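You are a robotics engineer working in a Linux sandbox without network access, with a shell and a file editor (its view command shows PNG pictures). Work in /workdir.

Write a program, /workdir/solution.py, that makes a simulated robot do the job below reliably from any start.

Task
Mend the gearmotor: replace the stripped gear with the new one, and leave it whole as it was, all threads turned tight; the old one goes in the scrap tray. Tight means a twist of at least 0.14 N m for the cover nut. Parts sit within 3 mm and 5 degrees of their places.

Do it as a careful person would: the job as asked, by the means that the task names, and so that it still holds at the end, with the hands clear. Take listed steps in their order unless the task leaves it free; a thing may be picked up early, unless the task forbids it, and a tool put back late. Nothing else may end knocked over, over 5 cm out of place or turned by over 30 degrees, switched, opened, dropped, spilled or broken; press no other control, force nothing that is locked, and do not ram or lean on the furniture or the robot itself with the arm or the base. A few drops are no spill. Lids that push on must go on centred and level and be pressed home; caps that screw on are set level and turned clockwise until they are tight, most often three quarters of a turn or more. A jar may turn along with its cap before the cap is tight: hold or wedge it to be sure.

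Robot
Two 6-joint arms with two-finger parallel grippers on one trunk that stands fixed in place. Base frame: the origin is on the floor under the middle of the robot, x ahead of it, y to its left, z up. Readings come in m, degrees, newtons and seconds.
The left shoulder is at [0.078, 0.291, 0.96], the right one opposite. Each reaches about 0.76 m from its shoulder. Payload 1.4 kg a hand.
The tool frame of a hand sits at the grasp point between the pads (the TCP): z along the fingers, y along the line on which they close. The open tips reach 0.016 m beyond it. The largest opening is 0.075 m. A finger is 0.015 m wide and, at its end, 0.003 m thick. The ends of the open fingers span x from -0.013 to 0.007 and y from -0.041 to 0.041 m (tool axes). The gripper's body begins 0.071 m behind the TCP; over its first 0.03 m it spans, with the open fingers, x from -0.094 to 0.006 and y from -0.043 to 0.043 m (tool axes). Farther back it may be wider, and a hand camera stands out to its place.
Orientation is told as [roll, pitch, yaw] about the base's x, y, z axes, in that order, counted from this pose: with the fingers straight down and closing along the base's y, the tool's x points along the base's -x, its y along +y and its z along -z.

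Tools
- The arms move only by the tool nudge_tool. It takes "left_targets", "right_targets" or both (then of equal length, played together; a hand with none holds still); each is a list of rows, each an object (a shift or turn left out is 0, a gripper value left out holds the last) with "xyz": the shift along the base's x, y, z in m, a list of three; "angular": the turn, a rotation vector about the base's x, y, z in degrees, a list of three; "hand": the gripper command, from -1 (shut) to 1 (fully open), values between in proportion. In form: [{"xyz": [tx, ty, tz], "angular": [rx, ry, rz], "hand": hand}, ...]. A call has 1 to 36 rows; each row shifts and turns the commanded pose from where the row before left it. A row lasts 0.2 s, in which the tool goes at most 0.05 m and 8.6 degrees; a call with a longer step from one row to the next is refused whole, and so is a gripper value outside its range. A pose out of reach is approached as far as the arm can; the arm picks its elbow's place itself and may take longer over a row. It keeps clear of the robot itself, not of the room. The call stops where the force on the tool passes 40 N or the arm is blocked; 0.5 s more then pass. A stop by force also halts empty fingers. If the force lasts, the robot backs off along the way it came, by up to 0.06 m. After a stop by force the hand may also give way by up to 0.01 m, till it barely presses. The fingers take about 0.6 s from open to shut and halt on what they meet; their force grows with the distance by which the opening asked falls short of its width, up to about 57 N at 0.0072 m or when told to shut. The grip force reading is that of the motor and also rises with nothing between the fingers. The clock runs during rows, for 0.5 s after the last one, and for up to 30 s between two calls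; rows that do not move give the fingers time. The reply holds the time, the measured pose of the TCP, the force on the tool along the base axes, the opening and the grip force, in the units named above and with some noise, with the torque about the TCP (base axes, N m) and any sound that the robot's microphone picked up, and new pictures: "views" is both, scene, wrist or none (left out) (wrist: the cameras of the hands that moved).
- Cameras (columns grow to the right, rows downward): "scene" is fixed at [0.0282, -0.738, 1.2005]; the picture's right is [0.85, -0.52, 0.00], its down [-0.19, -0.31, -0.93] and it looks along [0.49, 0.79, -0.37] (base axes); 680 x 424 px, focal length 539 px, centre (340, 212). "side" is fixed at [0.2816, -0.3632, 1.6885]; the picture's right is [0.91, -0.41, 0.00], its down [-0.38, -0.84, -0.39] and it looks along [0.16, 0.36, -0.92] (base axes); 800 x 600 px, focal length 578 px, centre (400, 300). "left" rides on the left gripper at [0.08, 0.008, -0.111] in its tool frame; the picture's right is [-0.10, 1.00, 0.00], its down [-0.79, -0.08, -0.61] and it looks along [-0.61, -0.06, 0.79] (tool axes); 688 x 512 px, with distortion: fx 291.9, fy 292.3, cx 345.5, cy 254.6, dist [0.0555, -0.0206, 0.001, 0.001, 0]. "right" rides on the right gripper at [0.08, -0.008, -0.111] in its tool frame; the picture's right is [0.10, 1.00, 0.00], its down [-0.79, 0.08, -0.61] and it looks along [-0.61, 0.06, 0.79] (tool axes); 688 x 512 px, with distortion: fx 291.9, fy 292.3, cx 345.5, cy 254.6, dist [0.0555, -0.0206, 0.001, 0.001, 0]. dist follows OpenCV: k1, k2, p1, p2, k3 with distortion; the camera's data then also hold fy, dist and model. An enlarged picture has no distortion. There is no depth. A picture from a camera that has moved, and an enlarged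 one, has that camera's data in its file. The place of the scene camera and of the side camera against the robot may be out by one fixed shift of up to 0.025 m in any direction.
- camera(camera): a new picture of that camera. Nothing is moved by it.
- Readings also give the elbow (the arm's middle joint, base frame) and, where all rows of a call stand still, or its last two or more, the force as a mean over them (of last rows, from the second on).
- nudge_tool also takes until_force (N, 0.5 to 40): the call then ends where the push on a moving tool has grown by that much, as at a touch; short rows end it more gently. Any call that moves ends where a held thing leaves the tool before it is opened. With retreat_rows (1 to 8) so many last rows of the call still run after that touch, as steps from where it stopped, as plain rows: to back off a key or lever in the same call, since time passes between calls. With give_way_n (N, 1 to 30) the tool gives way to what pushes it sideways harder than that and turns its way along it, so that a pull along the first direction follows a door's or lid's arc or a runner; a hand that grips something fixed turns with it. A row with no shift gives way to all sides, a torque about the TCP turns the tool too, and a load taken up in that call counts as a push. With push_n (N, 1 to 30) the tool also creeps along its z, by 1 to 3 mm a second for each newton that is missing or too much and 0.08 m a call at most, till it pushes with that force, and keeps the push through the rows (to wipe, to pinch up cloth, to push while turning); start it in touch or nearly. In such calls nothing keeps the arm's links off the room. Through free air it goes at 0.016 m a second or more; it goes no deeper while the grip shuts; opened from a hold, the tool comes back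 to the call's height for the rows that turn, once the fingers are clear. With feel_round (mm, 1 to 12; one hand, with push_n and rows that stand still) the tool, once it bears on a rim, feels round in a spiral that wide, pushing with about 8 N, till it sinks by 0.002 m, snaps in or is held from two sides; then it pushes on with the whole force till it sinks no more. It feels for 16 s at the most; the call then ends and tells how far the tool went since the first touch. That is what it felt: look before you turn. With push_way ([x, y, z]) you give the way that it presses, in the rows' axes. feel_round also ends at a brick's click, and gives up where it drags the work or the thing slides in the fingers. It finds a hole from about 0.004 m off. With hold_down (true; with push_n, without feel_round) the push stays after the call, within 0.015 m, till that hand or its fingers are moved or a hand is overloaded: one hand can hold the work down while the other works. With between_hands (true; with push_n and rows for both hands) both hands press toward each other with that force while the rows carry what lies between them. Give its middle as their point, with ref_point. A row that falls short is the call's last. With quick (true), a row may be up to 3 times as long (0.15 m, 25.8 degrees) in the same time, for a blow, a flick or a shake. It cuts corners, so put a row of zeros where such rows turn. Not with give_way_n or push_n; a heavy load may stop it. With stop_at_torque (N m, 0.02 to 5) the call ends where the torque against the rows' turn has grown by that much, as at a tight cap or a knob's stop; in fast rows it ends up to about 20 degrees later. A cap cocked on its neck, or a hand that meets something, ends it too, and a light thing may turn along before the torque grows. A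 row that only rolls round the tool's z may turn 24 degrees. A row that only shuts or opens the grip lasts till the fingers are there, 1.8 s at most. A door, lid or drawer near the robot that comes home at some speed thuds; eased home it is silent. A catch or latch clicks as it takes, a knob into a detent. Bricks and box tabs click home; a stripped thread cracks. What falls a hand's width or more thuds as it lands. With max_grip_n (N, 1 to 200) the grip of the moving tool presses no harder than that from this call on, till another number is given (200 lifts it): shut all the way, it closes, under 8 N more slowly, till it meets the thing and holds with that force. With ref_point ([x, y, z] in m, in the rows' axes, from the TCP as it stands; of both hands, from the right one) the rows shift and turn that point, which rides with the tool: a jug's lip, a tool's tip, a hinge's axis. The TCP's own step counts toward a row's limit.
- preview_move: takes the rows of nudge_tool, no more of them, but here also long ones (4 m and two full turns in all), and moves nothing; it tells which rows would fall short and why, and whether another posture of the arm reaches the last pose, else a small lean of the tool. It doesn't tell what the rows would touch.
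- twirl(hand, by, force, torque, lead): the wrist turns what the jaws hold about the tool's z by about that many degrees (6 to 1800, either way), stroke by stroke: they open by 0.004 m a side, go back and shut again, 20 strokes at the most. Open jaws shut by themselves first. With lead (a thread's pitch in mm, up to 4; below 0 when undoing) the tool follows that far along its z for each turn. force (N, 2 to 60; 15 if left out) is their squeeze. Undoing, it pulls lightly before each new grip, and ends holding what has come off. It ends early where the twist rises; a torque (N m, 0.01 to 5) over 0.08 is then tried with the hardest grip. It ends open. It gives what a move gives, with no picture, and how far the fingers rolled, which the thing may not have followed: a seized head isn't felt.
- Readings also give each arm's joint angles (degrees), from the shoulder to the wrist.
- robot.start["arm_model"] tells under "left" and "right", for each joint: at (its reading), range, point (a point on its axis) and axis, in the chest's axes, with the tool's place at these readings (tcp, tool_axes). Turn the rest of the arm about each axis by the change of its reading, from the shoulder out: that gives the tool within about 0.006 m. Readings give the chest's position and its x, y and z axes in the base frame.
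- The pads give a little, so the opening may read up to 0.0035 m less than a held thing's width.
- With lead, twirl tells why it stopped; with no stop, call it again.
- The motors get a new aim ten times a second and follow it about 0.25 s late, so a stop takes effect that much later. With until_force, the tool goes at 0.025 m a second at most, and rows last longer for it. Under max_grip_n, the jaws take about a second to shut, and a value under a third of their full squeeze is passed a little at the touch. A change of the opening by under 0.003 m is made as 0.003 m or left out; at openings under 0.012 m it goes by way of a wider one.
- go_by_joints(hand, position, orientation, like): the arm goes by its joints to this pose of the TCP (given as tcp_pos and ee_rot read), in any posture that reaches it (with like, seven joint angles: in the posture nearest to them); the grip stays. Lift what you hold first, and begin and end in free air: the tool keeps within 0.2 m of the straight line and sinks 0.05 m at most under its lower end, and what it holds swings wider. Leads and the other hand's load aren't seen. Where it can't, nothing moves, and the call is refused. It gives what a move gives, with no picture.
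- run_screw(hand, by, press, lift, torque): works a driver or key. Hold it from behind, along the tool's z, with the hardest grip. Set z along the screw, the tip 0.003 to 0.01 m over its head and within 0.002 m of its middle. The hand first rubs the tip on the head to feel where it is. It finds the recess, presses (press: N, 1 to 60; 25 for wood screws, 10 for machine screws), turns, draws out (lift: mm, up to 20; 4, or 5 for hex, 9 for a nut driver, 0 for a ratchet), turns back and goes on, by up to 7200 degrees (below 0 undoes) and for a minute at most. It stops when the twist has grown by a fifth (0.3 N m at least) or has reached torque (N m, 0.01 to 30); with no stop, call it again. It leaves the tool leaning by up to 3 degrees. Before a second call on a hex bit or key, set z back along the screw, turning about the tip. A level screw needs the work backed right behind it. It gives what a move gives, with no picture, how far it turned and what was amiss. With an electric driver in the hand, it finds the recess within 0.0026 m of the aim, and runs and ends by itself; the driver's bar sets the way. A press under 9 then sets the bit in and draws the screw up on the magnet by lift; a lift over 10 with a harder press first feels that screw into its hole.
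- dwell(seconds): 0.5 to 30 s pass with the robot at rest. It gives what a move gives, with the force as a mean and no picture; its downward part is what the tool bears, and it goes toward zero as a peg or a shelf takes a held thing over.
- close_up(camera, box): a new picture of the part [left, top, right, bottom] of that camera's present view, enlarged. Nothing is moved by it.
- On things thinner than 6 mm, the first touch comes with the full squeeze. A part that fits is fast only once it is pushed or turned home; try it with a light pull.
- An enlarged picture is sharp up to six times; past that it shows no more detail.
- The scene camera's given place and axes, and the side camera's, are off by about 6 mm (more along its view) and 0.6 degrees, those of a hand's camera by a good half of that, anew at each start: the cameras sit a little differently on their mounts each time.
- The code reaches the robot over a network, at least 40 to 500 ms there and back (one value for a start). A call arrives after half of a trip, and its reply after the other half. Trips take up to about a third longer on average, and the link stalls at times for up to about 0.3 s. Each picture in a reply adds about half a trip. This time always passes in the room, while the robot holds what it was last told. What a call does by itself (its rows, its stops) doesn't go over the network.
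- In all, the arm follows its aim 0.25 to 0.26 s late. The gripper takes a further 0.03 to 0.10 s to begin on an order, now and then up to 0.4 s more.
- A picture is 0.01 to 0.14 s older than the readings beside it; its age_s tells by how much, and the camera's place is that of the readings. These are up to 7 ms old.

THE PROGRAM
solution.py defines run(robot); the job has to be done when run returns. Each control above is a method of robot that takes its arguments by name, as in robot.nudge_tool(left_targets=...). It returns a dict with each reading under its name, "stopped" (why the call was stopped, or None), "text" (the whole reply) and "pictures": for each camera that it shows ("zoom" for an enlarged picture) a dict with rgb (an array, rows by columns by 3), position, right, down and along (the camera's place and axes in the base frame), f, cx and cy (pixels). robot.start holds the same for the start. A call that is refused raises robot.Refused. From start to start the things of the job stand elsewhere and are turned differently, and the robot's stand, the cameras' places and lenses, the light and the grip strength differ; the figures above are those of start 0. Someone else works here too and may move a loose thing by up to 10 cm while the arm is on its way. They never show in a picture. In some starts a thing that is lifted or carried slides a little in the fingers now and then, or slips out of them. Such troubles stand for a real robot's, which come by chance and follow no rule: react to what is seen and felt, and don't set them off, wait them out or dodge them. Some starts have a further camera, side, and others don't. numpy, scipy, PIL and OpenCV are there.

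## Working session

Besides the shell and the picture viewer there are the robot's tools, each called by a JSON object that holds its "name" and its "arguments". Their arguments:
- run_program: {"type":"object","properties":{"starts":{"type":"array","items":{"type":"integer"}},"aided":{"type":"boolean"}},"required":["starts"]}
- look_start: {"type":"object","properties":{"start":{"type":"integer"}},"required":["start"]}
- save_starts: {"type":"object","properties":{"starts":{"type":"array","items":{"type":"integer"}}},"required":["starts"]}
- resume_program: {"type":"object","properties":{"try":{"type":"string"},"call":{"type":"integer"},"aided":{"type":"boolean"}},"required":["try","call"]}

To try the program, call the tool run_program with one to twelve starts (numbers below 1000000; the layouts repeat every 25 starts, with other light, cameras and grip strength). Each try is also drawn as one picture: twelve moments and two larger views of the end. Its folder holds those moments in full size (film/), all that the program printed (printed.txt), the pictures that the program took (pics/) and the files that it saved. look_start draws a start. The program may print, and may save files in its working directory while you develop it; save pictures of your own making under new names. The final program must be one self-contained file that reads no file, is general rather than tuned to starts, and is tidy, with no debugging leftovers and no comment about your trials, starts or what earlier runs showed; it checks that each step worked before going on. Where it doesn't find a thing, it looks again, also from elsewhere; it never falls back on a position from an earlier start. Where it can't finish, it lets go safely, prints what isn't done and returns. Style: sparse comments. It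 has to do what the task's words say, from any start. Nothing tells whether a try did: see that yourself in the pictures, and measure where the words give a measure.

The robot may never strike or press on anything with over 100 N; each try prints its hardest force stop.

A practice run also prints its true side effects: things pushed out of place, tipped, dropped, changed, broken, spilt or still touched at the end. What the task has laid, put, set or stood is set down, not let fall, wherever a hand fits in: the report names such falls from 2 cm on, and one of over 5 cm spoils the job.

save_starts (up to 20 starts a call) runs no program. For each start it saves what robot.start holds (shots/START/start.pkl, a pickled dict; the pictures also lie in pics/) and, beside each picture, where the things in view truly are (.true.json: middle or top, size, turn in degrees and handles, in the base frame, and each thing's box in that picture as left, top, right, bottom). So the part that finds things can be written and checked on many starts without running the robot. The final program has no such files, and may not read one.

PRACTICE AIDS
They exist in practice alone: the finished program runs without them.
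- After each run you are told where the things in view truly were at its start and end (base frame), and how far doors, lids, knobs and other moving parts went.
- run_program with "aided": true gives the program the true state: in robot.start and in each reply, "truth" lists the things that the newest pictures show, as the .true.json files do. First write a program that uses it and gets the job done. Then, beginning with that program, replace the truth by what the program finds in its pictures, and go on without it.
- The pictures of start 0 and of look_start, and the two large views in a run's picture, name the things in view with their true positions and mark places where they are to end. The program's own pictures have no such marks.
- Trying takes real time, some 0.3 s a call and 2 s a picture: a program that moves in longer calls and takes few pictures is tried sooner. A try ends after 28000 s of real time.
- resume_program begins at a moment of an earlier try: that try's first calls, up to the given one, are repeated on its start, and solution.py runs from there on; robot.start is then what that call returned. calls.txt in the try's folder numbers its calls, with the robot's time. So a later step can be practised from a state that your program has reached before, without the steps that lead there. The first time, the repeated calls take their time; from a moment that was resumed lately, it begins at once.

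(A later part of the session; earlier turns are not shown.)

{"name": "run_program", "arguments": {"starts": [411,461,486,448,438,428,441,442,439,444,452,450]}}

```text
start 411: the program ran to its end; ended at 1329 s after 837 calls; force stops 0; side effects: none; picture: runs/065_start411/film.png
truly, at the start (base frame, m): new gear middle [0.483, -0.089, 0.747], turned -26.0 degrees; black gear middle [0.51, 0.211, 0.807], turned -90.0 degrees; blue gear middle [0.51, 0.185, 0.814], turned -90.0 degrees; gold gear middle [0.51, 0.158, 0.821], turned -90.0 degrees; output gear middle [0.51, 0.129, 0.839], turned -90.0 degrees; gear cover plate middle [0.51, 0.18, 0.841], turned -90.0 degrees; cover nut middle [0.51, 0.278, 0.845], turned -90.0 degrees; cover nut middle [0.51, 0.082, 0.845], turned -90.0 degrees; stripped gear middle [0.51, 0.237, 0.8], turned -90.0 degrees; scrap tray top [0.51, -0.2, 0.744], turned -90.0 degrees; scrap tray middle [0.51, -0.2, 0.757], turned -90.0 degrees
truly, at the end (base frame, m): new gear middle [0.51, 0.237, 0.8], turned 19.0 degrees; black gear middle [0.51, 0.211, 0.807], turned -89.0 degrees; blue gear middle [0.51, 0.185, 0.814], turned -83.0 degrees; gold gear middle [0.51, 0.157, 0.821], turned -83.0 degrees; output gear middle [0.51, 0.129, 0.839], turned -90.0 degrees; gear cover plate middle [0.51, 0.179, 0.841], turned -90.0 degrees; cover nut middle [0.51, 0.278, 0.845], turned -99.0 degrees; cover nut middle [0.51, 0.082, 0.845], turned -86.0 degrees; stripped gear middle [0.511, -0.2, 0.751], turned -23.0 degrees; scrap tray top [0.51, -0.2, 0.744], turned -90.0 degrees; scrap tray middle [0.51, -0.2, 0.757], turned -90.0 degrees
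Trouble: stopped in row 10 (left hand): the held thing left the tool; the commanded pose is now the measured one.
Trouble: stopped in row 5 (left hand): the held thing left the tool; the commanded pose is now the measured one.

start 461: the program ran to its end; ended at 1349 s after 820 calls; force stops 0; side effects: none; picture: runs/065_start461/film.png
truly, at the start (base frame, m): new gear middle [0.483, -0.089, 0.747], turned -26.0 degrees; black gear middle [0.51, 0.211, 0.807], turned -90.0 degrees; blue gear middle [0.51, 0.185, 0.814], turned -90.0 degrees; gold gear middle [0.51, 0.158, 0.821], turned -90.0 degrees; output gear middle [0.51, 0.129, 0.839], turned -90.0 degrees; gear cover plate middle [0.51, 0.18, 0.841], turned -90.0 degrees; cover nut middle [0.51, 0.278, 0.845], turned -90.0 degrees; cover nut middle [0.51, 0.082, 0.845], turned -90.0 degrees; stripped gear middle [0.51, 0.237, 0.8], turned -90.0 degrees; scrap tray top [0.51, -0.2, 0.744], turned -90.0 degrees; scrap tray middle [0.51, -0.2, 0.757], turned -90.0 degrees; leaflet middle [0.685, 0.168, 0.873], turned -97.0 degrees
truly, at the end (base frame, m): new gear middle [0.51, 0.237, 0.8], turned 19.0 degrees; black gear middle [0.51, 0.211, 0.807], turned -83.0 degrees; blue gear middle [0.51, 0.185, 0.814], turned -83.0 degrees; gold gear middle [0.51, 0.157, 0.821], turned -83.0 degrees; output gear middle [0.51, 0.129, 0.839], turned -90.0 degrees; gear cover plate middle [0.51, 0.179, 0.841], turned -90.0 degrees; cover nut middle [0.51, 0.278, 0.845], turned -172.0 degrees; cover nut middle [0.51, 0.082, 0.845], turned -114.0 degrees; stripped gear middle [0.508, -0.206, 0.751], turned -23.0 degrees; scrap tray top [0.51, -0.2, 0.744], turned -90.0 degrees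; scrap tray middle [0.51, -0.2, 0.757], turned -90.0 degrees

start 486: the program ran to its end; ended at 1494 s after 834 calls; force stops 0; side effects: none; picture: runs/065_start486/film.png
truly, at the start (base frame, m): new gear middle [0.483, -0.089, 0.747], turned -26.0 degrees; black gear middle [0.51, 0.211, 0.807], turned -90.0 degrees; blue gear middle [0.51, 0.185, 0.814], turned -90.0 degrees; gold gear middle [0.51, 0.158, 0.821], turned -90.0 degrees; output gear middle [0.51, 0.129, 0.839], turned -90.0 degrees; gear cover plate middle [0.51, 0.18, 0.841], turned -90.0 degrees; cover nut middle [0.51, 0.278, 0.845], turned -90.0 degrees; cover nut middle [0.51, 0.082, 0.845], turned -90.0 degrees; stripped gear middle [0.51, 0.237, 0.8], turned -90.0 degrees; scrap tray top [0.51, -0.2, 0.744], turned -90.0 degrees; scrap tray middle [0.51, -0.2, 0.757], turned -90.0 degrees
truly, at the end (base frame, m): new gear middle [0.51, 0.237, 0.8], turned -84.0 degrees; black gear middle [0.51, 0.211, 0.807], turned -84.0 degrees; blue gear middle [0.51, 0.185, 0.814], turned -87.0 degrees; gold gear middle [0.51, 0.157, 0.821], turned -83.0 degrees; output gear middle [0.51, 0.129, 0.839], turned -90.0 degrees; gear cover plate middle [0.51, 0.179, 0.841], turned -90.0 degrees; cover nut middle [0.51, 0.278, 0.845], turned -111.0 degrees; cover nut middle [0.51, 0.082, 0.845], turned -121.0 degrees; stripped gear middle [0.509, -0.198, 0.751], turned -25.0 degrees; scrap tray top [0.51, -0.2, 0.744], turned -90.0 degrees; scrap tray middle [0.51, -0.2, 0.757], turned -90.0 degrees

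start 448: the program ran to its end; ended at 1368 s after 829 calls; force stops 0; side effects: none; picture: runs/065_start448/film.png
truly, at the start (base frame, m): new gear middle [0.45, -0.101, 0.752], turned 2.0 degrees; black gear middle [0.51, 0.061, 0.807], turned -90.0 degrees; blue gear middle [0.51, 0.035, 0.814], turned -90.0 degrees; gold gear middle [0.51, 0.008, 0.821], turned -90.0 degrees; output gear middle [0.51, -0.021, 0.839], turned -90.0 degrees; gear cover plate middle [0.51, 0.03, 0.841], turned -90.0 degrees; cover nut middle [0.51, 0.128, 0.845], turned -90.0 degrees; cover nut middle [0.51, -0.068, 0.845], turned -90.0 degrees; stripped gear middle [0.51, 0.087, 0.8], turned -90.0 degrees; scrap tray top [0.51, -0.35, 0.744], turned -90.0 degrees; scrap tray middle [0.51, -0.35, 0.757], turned -90.0 degrees
truly, at the end (base frame, m): new gear middle [0.51, 0.087, 0.8], turned 0.0 degrees; black gear middle [0.51, 0.061, 0.807], turned -85.0 degrees; blue gear middle [0.51, 0.035, 0.814], turned -48.0 degrees; gold gear middle [0.51, 0.007, 0.821], turned -140.0 degrees; output gear middle [0.51, -0.021, 0.839], turned -75.0 degrees; gear cover plate middle [0.51, 0.03, 0.841], turned -90.0 degrees; cover nut middle [0.51, 0.128, 0.845], turned -131.0 degrees; cover nut middle [0.51, -0.068, 0.845], turned -102.0 degrees; stripped gear middle [0.513, -0.354, 0.751], turned -108.0 degrees; scrap tray top [0.51, -0.35, 0.744], turned -90.0 degrees; scrap tray middle [0.51, -0.35, 0.757], turned -90.0 degrees

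start 438: the program ran to its end; ended at 1639 s after 876 calls; force stops 0; side effects: none; picture: runs/065_start438/film.png
truly, at the start (base frame, m): new gear middle [0.368, -0.083, 0.751], turned -112.0 degrees; black gear middle [0.46, 0.161, 0.807], turned -90.0 degrees; blue gear middle [0.46, 0.135, 0.814], turned -90.0 degrees; gold gear middle [0.46, 0.108, 0.821], turned -90.0 degrees; output gear middle [0.46, 0.079, 0.839], turned -90.0 degrees; gear cover plate middle [0.46, 0.13, 0.841], turned -90.0 degrees; cover nut middle [0.46, 0.228, 0.845], turned -90.0 degrees; cover nut middle [0.46, 0.032, 0.845], turned -90.0 degrees; stripped gear middle [0.46, 0.187, 0.8], turned -90.0 degrees; scrap tray top [0.46, -0.25, 0.744], turned -90.0 degrees; scrap tray middle [0.46, -0.25, 0.757], turned -90.0 degrees; leaflet middle [0.659, 0.149, 0.873], turned -80.0 degrees
truly, at the end (base frame, m): new gear middle [0.46, 0.187, 0.8], turned -159.0 degrees; black gear middle [0.46, 0.161, 0.807], turned -84.0 degrees; blue gear middle [0.46, 0.135, 0.814], turned -109.0 degrees; gold gear middle [0.46, 0.107, 0.821], turned -96.0 degrees; output gear middle [0.46, 0.079, 0.839], turned -91.0 degrees; gear cover plate middle [0.46, 0.131, 0.841], turned -90.0 degrees; cover nut middle [0.46, 0.228, 0.845], turned -42.0 degrees; cover nut middle [0.46, 0.032, 0.845], turned -71.0 degrees; stripped gear middle [0.462, -0.249, 0.751], turned -24.0 degrees; scrap tray top [0.46, -0.25, 0.744], turned -90.0 degrees; scrap tray middle [0.46, -0.25, 0.757], turned -90.0 degrees
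Trouble: the new gear would not go down.
Trouble: the first nut is not where it was.

start 428: the program ran to its end; ended at 1637 s after 887 calls; force stops 0; side effects: none; picture: runs/065_start428/film.png
truly, at the start (base frame, m): new gear middle [0.382, 0.076, 0.747], turned 103.0 degrees; black gear middle [0.51, 0.161, 0.807], turned -90.0 degrees; blue gear middle [0.51, 0.135, 0.814], turned -90.0 degrees; gold gear middle [0.51, 0.108, 0.821], turned -90.0 degrees; output gear middle [0.51, 0.079, 0.839], turned -90.0 degrees; gear cover plate middle [0.51, 0.13, 0.841], turned -90.0 degrees; cover nut middle [0.51, 0.228, 0.845], turned -90.0 degrees; cover nut middle [0.51, 0.032, 0.845], turned -90.0 degrees; stripped gear middle [0.51, 0.187, 0.8], turned -90.0 degrees; scrap tray top [0.51, -0.25, 0.744], turned -90.0 degrees; scrap tray middle [0.51, -0.25, 0.757], turned -90.0 degrees
truly, at the end (base frame, m): new gear middle [0.51, 0.187, 0.8], turned 44.0 degrees; black gear middle [0.51, 0.161, 0.807], turned -97.0 degrees; blue gear middle [0.51, 0.135, 0.814], turned -27.0 degrees; gold gear middle [0.51, 0.108, 0.821], turned -99.0 degrees; output gear middle [0.51, 0.079, 0.839], turned -105.0 degrees; gear cover plate middle [0.509, 0.13, 0.841], turned -90.0 degrees; cover nut middle [0.51, 0.228, 0.845], turned 171.0 degrees; cover nut middle [0.51, 0.032, 0.845], turned -144.0 degrees; stripped gear middle [0.508, -0.247, 0.751], turned -21.0 degrees; scrap tray top [0.51, -0.25, 0.744], turned -90.0 degrees; scrap tray middle [0.51, -0.25, 0.757], turned -90.0 degrees
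Trouble: the gold gear is not where it was.

start 441: the program ran to its end; ended at 1297 s after 831 calls; force stops 0; side effects: none; picture: runs/065_start441/film.png
truly, at the start (base frame, m): new gear middle [0.472, -0.338, 0.751], turned 100.0 degrees; black gear middle [0.51, -0.211, 0.807], turned -135.0 degrees; blue gear middle [0.491, -0.23, 0.814], turned -135.0 degrees; gold gear middle [0.472, -0.249, 0.821], turned -135.0 degrees; output gear middle [0.452, -0.269, 0.839], turned -135.0 degrees; gear cover plate middle [0.488, -0.233, 0.841], turned -135.0 degrees; cover nut middle [0.557, -0.164, 0.845], turned -135.0 degrees; cover nut middle [0.419, -0.302, 0.845], turned -135.0 degrees; stripped gear middle [0.528, -0.193, 0.8], turned -135.0 degrees; scrap tray top [0.219, -0.502, 0.744], turned -135.0 degrees; scrap tray middle [0.219, -0.502, 0.757], turned -135.0 degrees
truly, at the end (base frame, m): new gear middle [0.528, -0.193, 0.8], turned 176.0 degrees; black gear middle [0.51, -0.211, 0.807], turned -136.0 degrees; blue gear middle [0.492, -0.23, 0.814], turned -141.0 degrees; gold gear middle [0.472, -0.249, 0.821], turned -139.0 degrees; output gear middle [0.452, -0.269, 0.839], turned -135.0 degrees; gear cover plate middle [0.488, -0.233, 0.841], turned -135.0 degrees; cover nut middle [0.557, -0.164, 0.845], turned 140.0 degrees; cover nut middle [0.419, -0.302, 0.845], turned -85.0 degrees; stripped gear middle [0.221, -0.5, 0.751], turned 69.0 degrees; scrap tray top [0.219, -0.502, 0.744], turned -135.0 degrees; scrap tray middle [0.219, -0.502, 0.757], turned -135.0 degrees; leaflet middle [0.649, -0.478, 0.873], turned -149.0 degrees

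start 442: the program ran to its end; ended at 1258 s after 777 calls; force stops 0; side effects: none; picture: runs/065_start442/film.png
truly, at the start (base frame, m): new gear middle [0.452, -0.302, 0.747], turned 170.0 degrees; black gear middle [0.475, -0.176, 0.807], turned -135.0 degrees; blue gear middle [0.456, -0.194, 0.814], turned -135.0 degrees; gold gear middle [0.437, -0.214, 0.821], turned -135.0 degrees; output gear middle [0.416, -0.234, 0.839], turned -135.0 degrees; gear cover plate middle [0.453, -0.198, 0.841], turned -135.0 degrees; cover nut middle [0.522, -0.128, 0.845], turned -135.0 degrees; cover nut middle [0.383, -0.267, 0.845], turned -135.0 degrees; stripped gear middle [0.493, -0.158, 0.8], turned -135.0 degrees; scrap tray top [0.184, -0.467, 0.744], turned -135.0 degrees; scrap tray middle [0.184, -0.467, 0.757], turned -135.0 degrees; leaflet middle [0.544, -0.46, 0.873], turned -129.0 degrees
truly, at the end (base frame, m): new gear middle [0.493, -0.158, 0.8], turned -116.0 degrees; black gear middle [0.475, -0.176, 0.807], turned 155.0 degrees; blue gear middle [0.456, -0.194, 0.814], turned 162.0 degrees; gold gear middle [0.437, -0.214, 0.821], turned -141.0 degrees; output gear middle [0.417, -0.234, 0.839], turned -135.0 degrees; gear cover plate middle [0.452, -0.197, 0.841], turned -135.0 degrees; cover nut middle [0.522, -0.128, 0.845], turned 137.0 degrees; cover nut middle [0.383, -0.267, 0.845], turned -56.0 degrees; stripped gear middle [0.183, -0.493, 0.751], turned 61.0 degrees; scrap tray top [0.184, -0.467, 0.744], turned -135.0 degrees; scrap tray middle [0.184, -0.467, 0.757], turned -135.0 degrees; leaflet middle [0.544, -0.46, 0.873], turned -129.0 degrees

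start 439: the program ran to its end; ended at 1371 s after 848 calls; force stops 0; side effects: none; picture: runs/065_start439/film.png
truly, at the start (base frame, m): new gear middle [0.402, 0.024, 0.747], turned 26.0 degrees; black gear middle [0.51, 0.211, 0.807], turned -90.0 degrees; blue gear middle [0.51, 0.185, 0.814], turned -90.0 degrees; gold gear middle [0.51, 0.158, 0.821], turned -90.0 degrees; output gear middle [0.51, 0.129, 0.839], turned -90.0 degrees; gear cover plate middle [0.51, 0.18, 0.841], turned -90.0 degrees; cover nut middle [0.51, 0.278, 0.845], turned -90.0 degrees; cover nut middle [0.51, 0.082, 0.845], turned -90.0 degrees; stripped gear middle [0.51, 0.237, 0.8], turned -90.0 degrees; scrap tray top [0.51, -0.2, 0.744], turned -90.0 degrees; scrap tray middle [0.51, -0.2, 0.757], turned -90.0 degrees
truly, at the end (base frame, m): new gear middle [0.51, 0.237, 0.8], turned -36.0 degrees; black gear middle [0.51, 0.211, 0.807], turned -82.0 degrees; blue gear middle [0.51, 0.185, 0.814], turned -91.0 degrees; gold gear middle [0.51, 0.157, 0.821], turned -84.0 degrees; output gear middle [0.51, 0.129, 0.839], turned -91.0 degrees; gear cover plate middle [0.51, 0.179, 0.841], turned -90.0 degrees; cover nut middle [0.51, 0.278, 0.845], turned 99.0 degrees; cover nut middle [0.51, 0.082, 0.845], turned -37.0 degrees; stripped gear middle [0.512, -0.203, 0.751], turned -23.0 degrees; scrap tray top [0.51, -0.2, 0.744], turned -90.0 degrees; scrap tray middle [0.51, -0.2, 0.757], turned -90.0 degrees
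Trouble: the second nut is not where it was.

start 444: the program ran to its end; ended at 246 s after 165 calls; force stops 0; side effects: none; picture: runs/065_start444/film.png
truly, at the start (base frame, m): new gear middle [0.436, 0.145, 0.747], turned -44.0 degrees; black gear middle [0.51, 0.161, 0.807], turned -90.0 degrees; blue gear middle [0.51, 0.135, 0.814], turned -90.0 degrees; gold gear middle [0.51, 0.108, 0.821], turned -90.0 degrees; output gear middle [0.51, 0.079, 0.839], turned -90.0 degrees; gear cover plate middle [0.51, 0.13, 0.841], turned -90.0 degrees; cover nut middle [0.51, 0.228, 0.845], turned -90.0 degrees; cover nut middle [0.51, 0.032, 0.845], turned -90.0 degrees; stripped gear middle [0.51, 0.187, 0.8], turned -90.0 degrees; scrap tray top [0.551, -0.093, 0.744], turned -51.0 degrees; scrap tray middle [0.551, -0.093, 0.757], turned -51.0 degrees
truly, at the end (base frame, m): new gear middle [0.436, 0.145, 0.747], turned -44.0 degrees; black gear middle [0.51, 0.161, 0.807], turned -90.0 degrees; blue gear middle [0.51, 0.135, 0.814], turned -90.0 degrees; gold gear middle [0.51, 0.108, 0.821], turned -90.0 degrees; output gear middle [0.51, 0.079, 0.839], turned -90.0 degrees; gear cover plate middle [0.51, 0.13, 0.841], turned -90.0 degrees; cover nut middle [0.485, 0.275, 0.749], turned -138.0 degrees; cover nut middle [0.51, 0.032, 0.845], turned -90.0 degrees; stripped gear middle [0.51, 0.187, 0.8], turned -90.0 degrees; scrap tray top [0.551, -0.093, 0.744], turned -51.0 degrees
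Trouble: stopped in row 15 (left hand): the held thing left the tool; the commanded pose is now the measured one.
Trouble: the fallen first nut can't be reached.
Trouble: the fallen first nut can't be reached.
Trouble: the fallen first nut can't be reached.
Trouble: the fallen first nut can't be reached.
Trouble: the fallen first nut can't be reached.
Trouble: the fallen first nut can't be reached.
Trouble: the fallen first nut can't be reached.
Trouble: the fallen first nut can't be reached.
Trouble: the fallen first nut can't be reached.
Trouble: the fallen first nut can't be reached.
Trouble: the fallen first nut can't be reached.
Stopped: the first nut could not be dealt with. Not done: remove the first nut, remove the second nut, remove the cover, remove the output gear, remove the gold gear, remove the blue gear, remove the black gear, scrap the stripped gear, refit the new gear, refit the black gear, refit the blue gear, refit the gold gear, refit the output gear, refit the cover, fasten the first nut, fasten the second nut, recheck the first nut, recheck the second nut

start 452: the program ran to its end; ended at 1632 s after 876 calls; force stops 0; side effects: none; picture: runs/065_start452/film.png
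truly, at the start (base frame, m): new gear middle [0.344, -0.148, 0.75], turned -134.0 degrees; black gear middle [0.41, 0.161, 0.807], turned -90.0 degrees; blue gear middle [0.41, 0.135, 0.814], turned -90.0 degrees; gold gear middle [0.41, 0.108, 0.821], turned -90.0 degrees; output gear middle [0.41, 0.079, 0.839], turned -90.0 degrees; gear cover plate middle [0.41, 0.13, 0.841], turned -90.0 degrees; cover nut middle [0.41, 0.228, 0.845], turned -90.0 degrees; cover nut middle [0.41, 0.032, 0.845], turned -90.0 degrees; stripped gear middle [0.41, 0.187, 0.8], turned -90.0 degrees; scrap tray top [0.41, -0.25, 0.744], turned -90.0 degrees; scrap tray middle [0.41, -0.25, 0.757], turned -90.0 degrees; leaflet middle [0.7, 0.147, 0.873], turned -107.0 degrees
truly, at the end (base frame, m): new gear middle [0.41, 0.187, 0.8], turned 147.0 degrees; black gear middle [0.41, 0.161, 0.807], turned -87.0 degrees; blue gear middle [0.41, 0.135, 0.814], turned -92.0 degrees; gold gear middle [0.41, 0.108, 0.821], turned -85.0 degrees; output gear middle [0.41, 0.079, 0.839], turned -90.0 degrees; gear cover plate middle [0.41, 0.13, 0.841], turned -90.0 degrees; cover nut middle [0.41, 0.228, 0.845], turned -44.0 degrees; cover nut middle [0.41, 0.032, 0.845], turned -90.0 degrees; stripped gear middle [0.407, -0.249, 0.751], turned -23.0 degrees; scrap tray top [0.41, -0.25, 0.744], turned -90.0 degrees; scrap tray middle [0.41, -0.25, 0.757], turned -90.0 degrees
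Trouble: the stripped gear is not where it was.
Trouble: stopped in row 7 (left hand): the held thing left the tool; the commanded pose is now the measured one.

start 450: the program ran to its end; ended at 1813 s after 832 calls; force stops 0; side effects: none; picture: runs/065_start450/film.png
truly, at the start (base frame, m): new gear middle [0.375, -0.094, 0.747], turned 123.0 degrees; black gear middle [0.51, 0.111, 0.807], turned -90.0 degrees; blue gear middle [0.51, 0.085, 0.814], turned -90.0 degrees; gold gear middle [0.51, 0.058, 0.821], turned -90.0 degrees; output gear middle [0.51, 0.029, 0.839], turned -90.0 degrees; gear cover plate middle [0.51, 0.08, 0.841], turned -90.0 degrees; cover nut middle [0.51, 0.178, 0.845], turned -90.0 degrees; cover nut middle [0.51, -0.018, 0.845], turned -90.0 degrees; stripped gear middle [0.51, 0.137, 0.8], turned -90.0 degrees; scrap tray top [0.51, -0.3, 0.744], turned -90.0 degrees; scrap tray middle [0.51, -0.3, 0.757], turned -90.0 degrees
truly, at the end (base frame, m): new gear middle [0.51, 0.136, 0.8], turned 62.0 degrees; black gear middle [0.51, 0.111, 0.807], turned -87.0 degrees; blue gear middle [0.51, 0.085, 0.814], turned -85.0 degrees; gold gear middle [0.51, 0.057, 0.821], turned -73.0 degrees; output gear middle [0.51, 0.029, 0.839], turned -89.0 degrees; gear cover plate middle [0.51, 0.08, 0.841], turned -90.0 degrees; cover nut middle [0.51, 0.178, 0.845], turned -48.0 degrees; cover nut middle [0.51, -0.018, 0.845], turned 169.0 degrees; stripped gear middle [0.511, -0.297, 0.751], turned -23.0 degrees; scrap tray top [0.51, -0.3, 0.744], turned -90.0 degrees; scrap tray middle [0.51, -0.3, 0.757], turned -90.0 degrees
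```

View /workdir/runs/065_start444/film.png

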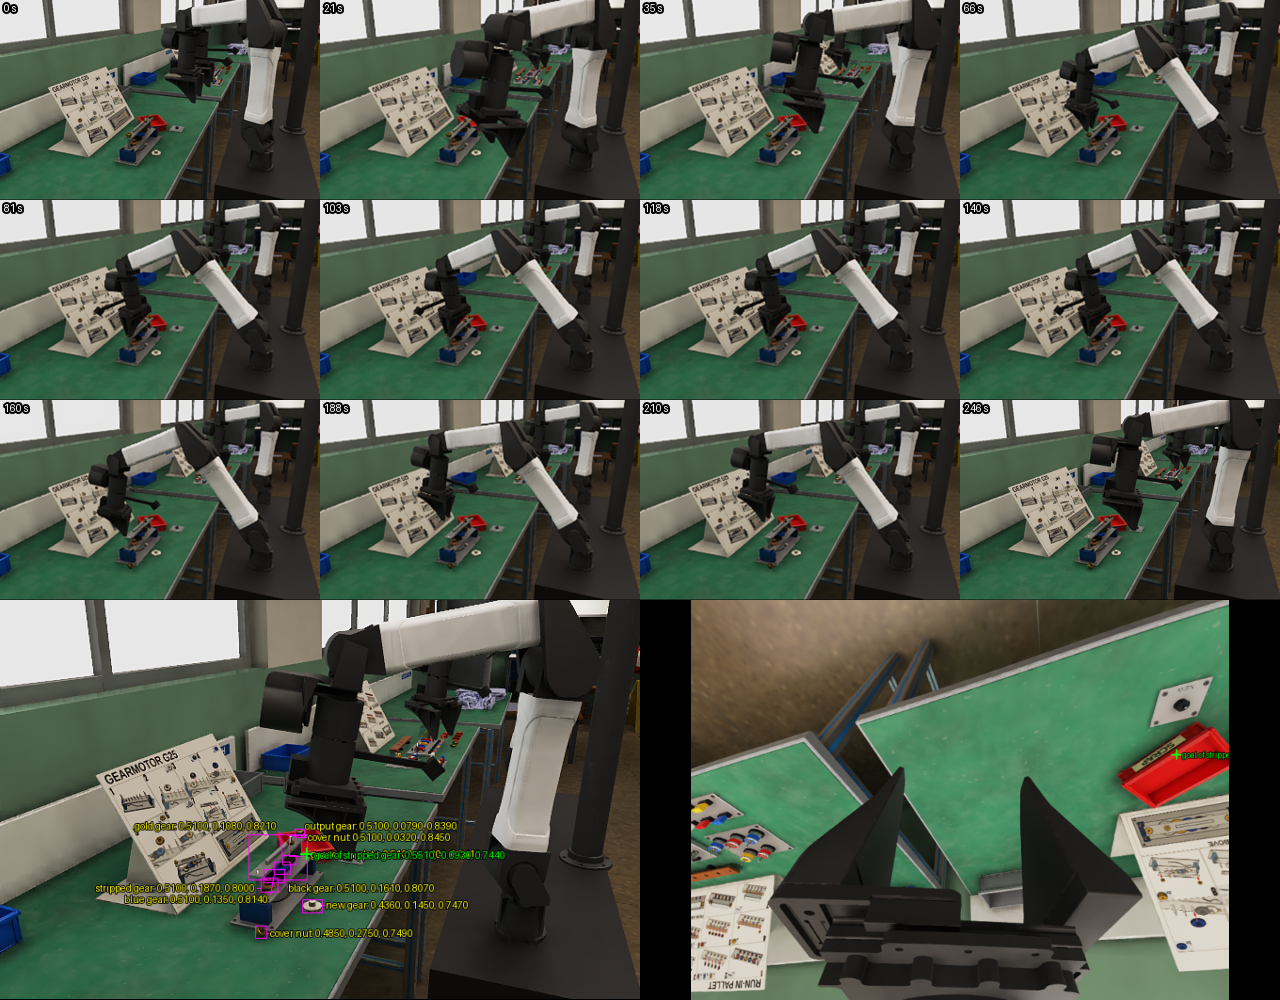

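```bash
cd /workdir && wc -l solution.py && grep -n "can't be reached" solution.py; tail -3 runs/065_start411/calls.txt | cut -c1-200; cat dev/use.sh; ls dev | head -80; cat dev/exp35.py 2>/dev/null | head -90
```

```text
1853 solution.py
835 1323.8 s close_up
836 1325.4 s nudge_tool
837 1328.8 s nudge_tool
#!/bin/bash
d=/workdir/dev/snap/$(date +%d%H%M%S); mkdir -p $d; cd /workdir/dev
cp geo.py kin.py parts.py arm.py scene.py hands.py job.py full.py keep.py exp31.py exp33.py exp36.py $1.py $d/ 2>/dev/null
cat > /workdir/solution.py <<EOF
import sys
sys.path.insert(0,'$d')
from $1 import run
EOF
__pycache__
arm.py
ba0.py
build.py
cal1.py
cal2.py
cal4.py
cal5.py
cal6.py
cal_f.py
cal_f2.py
cal_f3.py
creep.py
dbg.py
ed.py
ed2.py
exp1.py
exp10.py
exp11.py
exp12.py
exp13.py
exp14.py
exp15.py
exp16.py
exp17.py
exp18.py
exp19.py
exp2.py
exp20.py
exp21.py
exp3.py
exp30.py
exp31.py
exp32.py
exp33.py
exp34.py
exp35.py
exp36.py
exp37.py
exp4.py
exp5.py
exp6.py
exp7.py
exp8.py
exp9.py
full.py
geo.py
hands.py
job.py
keep.py
kin.py
lg.sh
lint.py
mont.py
nips.py
old
parts.py
pr.sh
refine.py
scene.py
snap
t_age.py
t_anch.py
t_cal.py
t_cal2.py
t_f.py
t_find.py
t_find2.py
t_flip.py
t_fric.py
t_gold.py
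t_held.py
t_hold2.py
t_kin.py
t_lean.py
t_look.py
t_met.py
t_ov.py
t_plan.py
t_plan2.py
from exp31 import *
def run(robot):
    try:
        h=begin(robot)
        for nut in h.scene.nuts: turn(h,nut,1,45)
        print('DONE')
    except Exception: traceback.print_exc(file=__import__('sys').stdout)
    print('\n'*3+'.'*1200)
```

```bash
cd /workdir && grep -n "be reached" solution.py; grep -n "^def \|^class \|    def " solution.py | sed -n 1,200p | tr '\n' ';' | cut -c1-6000; cat runs/065_start444/printed.txt | head -5; sed -n 95,165p runs/065_start444/calls.txt | tr '\n' ';'
```

```text
1470:        raise Trouble(f'the fallen {part.name} can\'t be reached')
1691:            raise Trouble(f'the {part.name} can\'t be reached')
20:def unit(v):;24:def rot(vector):;28:def turn_of(R):;32:def pose(p=(0, 0, 0), R=np.eye(3)):;38:def inv(T):;42:def apply(T, points):;46:def shifted(T, by):;50:def twist(d):;54:def untwist(T):;58:def pose_spread(spread, pivot):;65:def angle_between(a, b):;69:def swing(a, b):;77:def on_level(eye, rays, height):;83:def yaw_of(direction):;87:def wrap(angle):;91:class Hull:;94:    def __init__(self, points, stuff, sharp=False, tracked=True):;105:    def distance(self, points):;108:    def hit(self, eye, rays):;115:    def rim(self):;119:    def outline(self, eye, step):;126:class Round:;129:    def __init__(self, u, v, radius, low, high, stuff, tracked=True, samples=10):;135:    def distance(self, points):;140:    def hit(self, eye, rays):;149:    def rim(self):;155:    def outline(self, eye, step):;174:def line_samples(a, b, step):;180:def block(us, vs, zs, stuff, chamfer=0.0, tracked=True):;188:def cast(bodies, eye, rays):;217:class View:;220:    def __init__(self, picture, gain=1.0):;233:    def balance(self):;240:    def mat(self):;244:    def likeness(self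, stuff):;249:    def project(self, points):;252:    def rays(self, pixels):;256:    def inside(self, pixels, margin=0):;259:    def sample(self, pixels, image=None):;265:def looks(rgb):;271:class Edges:;274:    def __init__(self, view, solids, T, others, spacing, span, creases=True):;298:    def offset(self, T):;301:    def rates(self, T):;308:    def strength(self):;326:def search(edges, T, spread, rng):;343:def settle(edges, T, prior, spread, scales):;364:def track(views, solids, prior, spread, others=lambda T: [], rough=True):;380:class Chain:;383:    def __init__(self, start, side):;398:    def joints(self, T, elbow=0.0):;416:    def frames(self, q):;438:def frame_solids():;453:class Part:;458:    def __init__(self, name, stuff, solids, home, height, neck, radius, entry=0.0, girth=0.0, rests=()):;470:    def width(self):;474:    def at_home(self):;477:    def lose(self, last, dropped=False):;481:    def canted(self, by):;485:    def lyings(self, point):;493:def gear(name, stuff, pin, radius, pinion=12.0):;508:def cover():;516:def nut(name, u):;521:def tray():;527:def finger_solids(width, calibrating=False):;541:def hand_clearance(T, opening, points):;564:class Trouble(Exception):;568:class Lost(Exception):;572:def hand_turn(heading, pitch):;577:def hand_at(tips, heading, pitch):;582:class Arm:;588:    def __init__(self, robot, side):;599:    def note(self, reply):;608:    def truth(self, q, error=None):;612:    def joints_for(self, T):;616:    def limits(self, q):;622:    def slack(self, T):;631:    def tool(self):;635:    def tips(self):;639:    def load(self):;642:    def eye(self, view=None):;645:    def rates(self, q, frame):;647:        def seen(e):;652:    def forget(self, view):;658:    def spread(self, view, frame):;663:    def learn(self, view, frame, seen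, info):;676:    def follow(self, steps, rest=1, **options):;707:    def grips(self, part):;710:    def open(self, opening):;715:    def trim(self, gain=0.3):;722:    def line(self, start, goal, speed):;727:    def sweep(self, start, goal, speed):;738:    def go(self, T, speed=60.0, **options):;741:    def glide(self, T, height=4.0):;746:        def off(turn, share):;749:        def ease(turn):;755:    def miss(self, T):;758:    def place(self, T, within=1.2, speed=50.0, tries=3):;769:    def steady(self):;777:    def look(self, centre=None, zoom=1.0):;791:    def in_view(self, view, but=None):;796:    def calibrate(self, views):;809:def blobs(mask, least):;814:def filled(shape, points):;819:def motor_guesses(view, eye):;837:class Scene:;842:    def __init__(self):;857:    def back(self):;860:    def where(self, part):;863:    def bodies(self, motor, eye, but=None):;869:    def fit_motor(self, arm, views, prior, spread):;874:    def anchor(self, arm, views):;894:    def fix(self, arm, views):;916:    def around(self, arm, view, part=None):;922:    def sight(self, arm, views, part, guess, spread):;933:    def tinted(self, arm, view, part, T):;943:    def recognise(self, arm, views, part, guess, spread, unsure):;945:        def credit(fit, bias):;958:    def hidden(self, part, T, eye):;964:    def on_pin(self, arm, views, part):;974:    def patches(self, arm, view, part, level=0.0):;1004:    def chart(self, view, eye):;1013:    def still_bare(self, arm, view, cells):;1026:    def footprint(self, part, T, margin=0.0):;1030:    def gaps(self, free):;1033:    def raise_terrain(self):;1047:    def obstacles(self, near, but=()):;1062:def turned(T, heading):;1067:class Hands:;1070:    def __init__(self, robot):;1075:    def ready(self):;1078:    def lookout(self, arm, azimuth, reach=290.0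, height=245.0, pitch=8.0):;1082:    def aloft(self, arm, T):;1087:    def use(self, arm):;1093:    def travel(self, arm, T, speed=150.0, opening=None, exact=True):;1110:    def holds(self, part):;1114:    def way(self, arm, part, T, hold, cants=(0,)):;1138:    def stroke(self, arm, nut, hold, margin=4.0):;1150:    def mark(self, arm, part, T, hold, cants):;1156:    def choose(self, part, places, arms=None, cants=(0,)):;1162:    def spot(self, part, holds, near):;1192:    def close_view(self, arm, part, T):;1196:    def look(self, arm, part, T):;1203:    def check_place(self, arm, part, close):;1220:    def check_hold(self, arm, pushed=False):;1232:    def check_seat(self, arm, part):;1243:    def spy(self, arm, view, part, present=False):;1260:    def vantage(self, point):;1275:    def inspect(self, point):;1289:    def find(self, part):;1318:    def locate(self, part, T):;1325:    def survey(self):;1365:    def take(self, arm, part, hold, cants=(0,)):;1366:        def facing(T):;1373:    def seize(self, arm, part, hold, grasp):;1375:        def over(height):;1387:    def confirm(self, arm, part):;1393:    def lift(self, arm, part, T):;1405:    def hover(self, arm, T):;1412:    def set_down(self, arm, T):;1427:    def put_aside(self, arm, holds, near):;1440:    def astride(self, part, heading, 
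Trouble: stopped in row 15 (left hand): the held thing left the tool; the commanded pose is now the measured one.
Trouble: the fallen first nut can't be reached.
Trouble: the fallen first nut can't be reached.
Trouble: the fallen first nut can't be reached.
Trouble: the fallen first nut can't be reached.
95 170.7 s nudge_tool;96 172.2 s nudge_tool;97 173.0 s nudge_tool;98 173.1 s camera;99 173.5 s close_up;100 175.8 s nudge_tool;101 177.2 s nudge_tool;102 178.5 s nudge_tool;103 179.4 s nudge_tool;104 179.5 s camera;105 179.9 s close_up;106 182.2 s nudge_tool;107 183.6 s nudge_tool;108 184.9 s nudge_tool;109 185.7 s nudge_tool;110 185.9 s camera;111 186.3 s close_up;112 187.3 s close_up;113 188.3 s close_up;114 190.6 s nudge_tool;115 192.1 s nudge_tool;116 193.4 s nudge_tool;117 194.3 s nudge_tool;118 195.1 s nudge_tool;119 195.2 s camera;120 195.6 s close_up;121 197.9 s nudge_tool;122 199.4 s nudge_tool;123 200.5 s nudge_tool;124 201.3 s nudge_tool;125 201.4 s camera;126 201.9 s close_up;127 202.9 s close_up;128 203.9 s close_up;129 206.2 s nudge_tool;130 207.9 s nudge_tool;131 209.2 s nudge_tool;132 210.0 s nudge_tool;133 210.1 s camera;134 210.6 s close_up;135 211.6 s close_up;136 213.9 s nudge_tool;137 215.4 s nudge_tool;138 216.4 s nudge_tool;139 217.3 s nudge_tool;140 218.1 s nudge_tool;141 218.2 s camera;142 218.7 s close_up;143 219.7 s close_up;144 222.0 s nudge_tool;145 223.4 s nudge_tool;146 224.7 s nudge_tool;147 225.5 s nudge_tool;148 225.6 s camera;149 226.1 s close_up;150 228.4 s nudge_tool;151 229.9 s nudge_tool;152 231.3 s nudge_tool;153 232.1 s nudge_tool;154 232.9 s nudge_tool;155 233.0 s camera;156 233.5 s close_up;157 235.8 s nudge_tool;158 237.2 s nudge_tool;159 238.5 s nudge_tool;160 239.3 s nudge_tool;161 239.4 s camera;162 239.9 s close_up;163 240.9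 s close_up;164 243.2 s nudge_tool;165 245.9 s nudge_tool;
```

```bash
cd /workdir && cat dev/exp31.py; cat dev/build.py | head -40; ls runs/065_start444/pics | tail -40 | tr '\n' ' '
```

```text
import full
from full import *
import re
class Check(Job):
    def spy(self,*a,**k): return 0.0,None
    def find(self,part): pass
    def shot(self,*a): pass
def begin(robot):
    s=int(re.search(r'start(\d+)',os.getcwd()).group(1))
    start=dict(robot.start)
    if 'arm_model' not in start: start['arm_model']=pickle.load(open(f'/workdir/shots/{s%25}/start.pkl','rb'))['arm_model']
    start['pictures']={k:robot.camera(camera=k)['pictures'][k] for k in('left','right')}
    robot=Counted(robot); robot.start=start
    h=Check(robot); sc=h.scene; sc.old.seated=False; sc.new.seated=True
    h.survey(); return h
def true_nut(h,arm,nut):
    r=h.robot.camera(camera=arm.side); t=r.get('truth') or []
    t=t['things'] if isinstance(t,dict) else t
    at=(h.scene.motor@nut.home)[:2,3]/1000
    n=[x for x in t if x['name']=='cover nut' and norm(np.array(x['centre'][:2])-at)<0.07]
    return n[0]['yaw'] if n else None
def turn(h,nut,sign,total,limit=9):
    sc=h.scene
    arm,hold=h.best(nut,sc.motor@nut.home)
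    low,high=h.circle(arm,nut,hold,25,(1,0))
    hold=hold@pose(-4*hold[2,0]*X)
    a=max(low,(low+high)/2-45) if sign>0 else min(high,(low+high)/2+45)
    arm.place(h.at_nut(nut,hold,a,0))
    def creep(heading):
        arm.follow([h.at_nut(nut,hold,heading-sign*left,0) for left in (2.5,0)],rest=2); return arm.torque[2]
    idle=np.mean([creep(a+sign*k) for k in (5,10,15)])
    out=[f'start {true_nut(h,arm,nut)}']; arm.follow([0.0],rest=0); tw=[]
    for k in range(20,20+total,5):
        try: tw.append(creep(a+sign*k)-idle)
        except Trouble: out.append('slid off'); break
        out.append(f'{tw[-1]:.2f}@{true_nut(h,arm,nut)}')
        if len(tw)>1 and np.mean(tw[-2:])>limit: break
        if sign>0 and 'None' not in out[0]+out[-1] and abs(wrap(float(out[-1].split('@')[1])-float(out[0].split()[1])))>=12: break
    arm.open(NUT_OPENING); arm.go(shifted(arm.tool,25*Z))
    print('RES',nut.name,'undo' if sign>0 else 'tighten',f'idle {idle:.2f}',*out,'end',true_nut(h,arm,nut),flush=True)
def run(robot):
    try:
        h=begin(robot); a,b=h.scene.nuts
        turn(h,a,-1,70,0.22); turn(h,b,-1,70,0.22); turn(h,a,-1,70,0.22)
        turn(h,b,1,60); turn(h,a,1,60)
        print('DONE')
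    except Exception: traceback.print_exc(file=__import__('sys').stdout)
    print('\n'*3+'.'*1500)
"""Joins the dev modules into one file."""
import re,sys
out=[]
for name in 'geo kin parts arm scene hands job'.split():
    lines=open(f'/workdir/dev/{name}.py').read().split('\n')
    lines=[l for l in lines if not re.match(r'from (geo|kin|parts|arm|scene|hands) import \*',l) and not l.rstrip().endswith('# dev')]
    out.append('\n'.join(lines).strip('\n'))
s='\n\n\n'.join(out)+'\n'
s=re.sub(r'\n{4,}','\n\n\n',s)
s=re.sub(r'\n{3,}(?=    )','\n\n',s)
open(sys.argv[1] if len(sys.argv)>1 else '/workdir/solution.py','w').write(s)
print(s.count('\n'),'lines')
135_zoom.json 135_zoom.png 142_left.json 142_left.png 143_zoom.json 143_zoom.png 149_left.json 149_left.png 150_zoom.json 150_zoom.png 151_zoom.json 151_zoom.png 152_zoom.json 152_zoom.png 158_left.json 158_left.png 159_zoom.json 159_zoom.png 160_zoom.json 160_zoom.png 166_left.json 166_left.png 167_zoom.json 167_zoom.png 168_zoom.json 168_zoom.png 174_left.json 174_left.png 175_zoom.json 175_zoom.png 181_left.json 181_left.png 182_zoom.json 182_zoom.png 188_left.json 188_left.png 189_zoom.json 189_zoom.png 190_zoom.json 190_zoom.png 
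```

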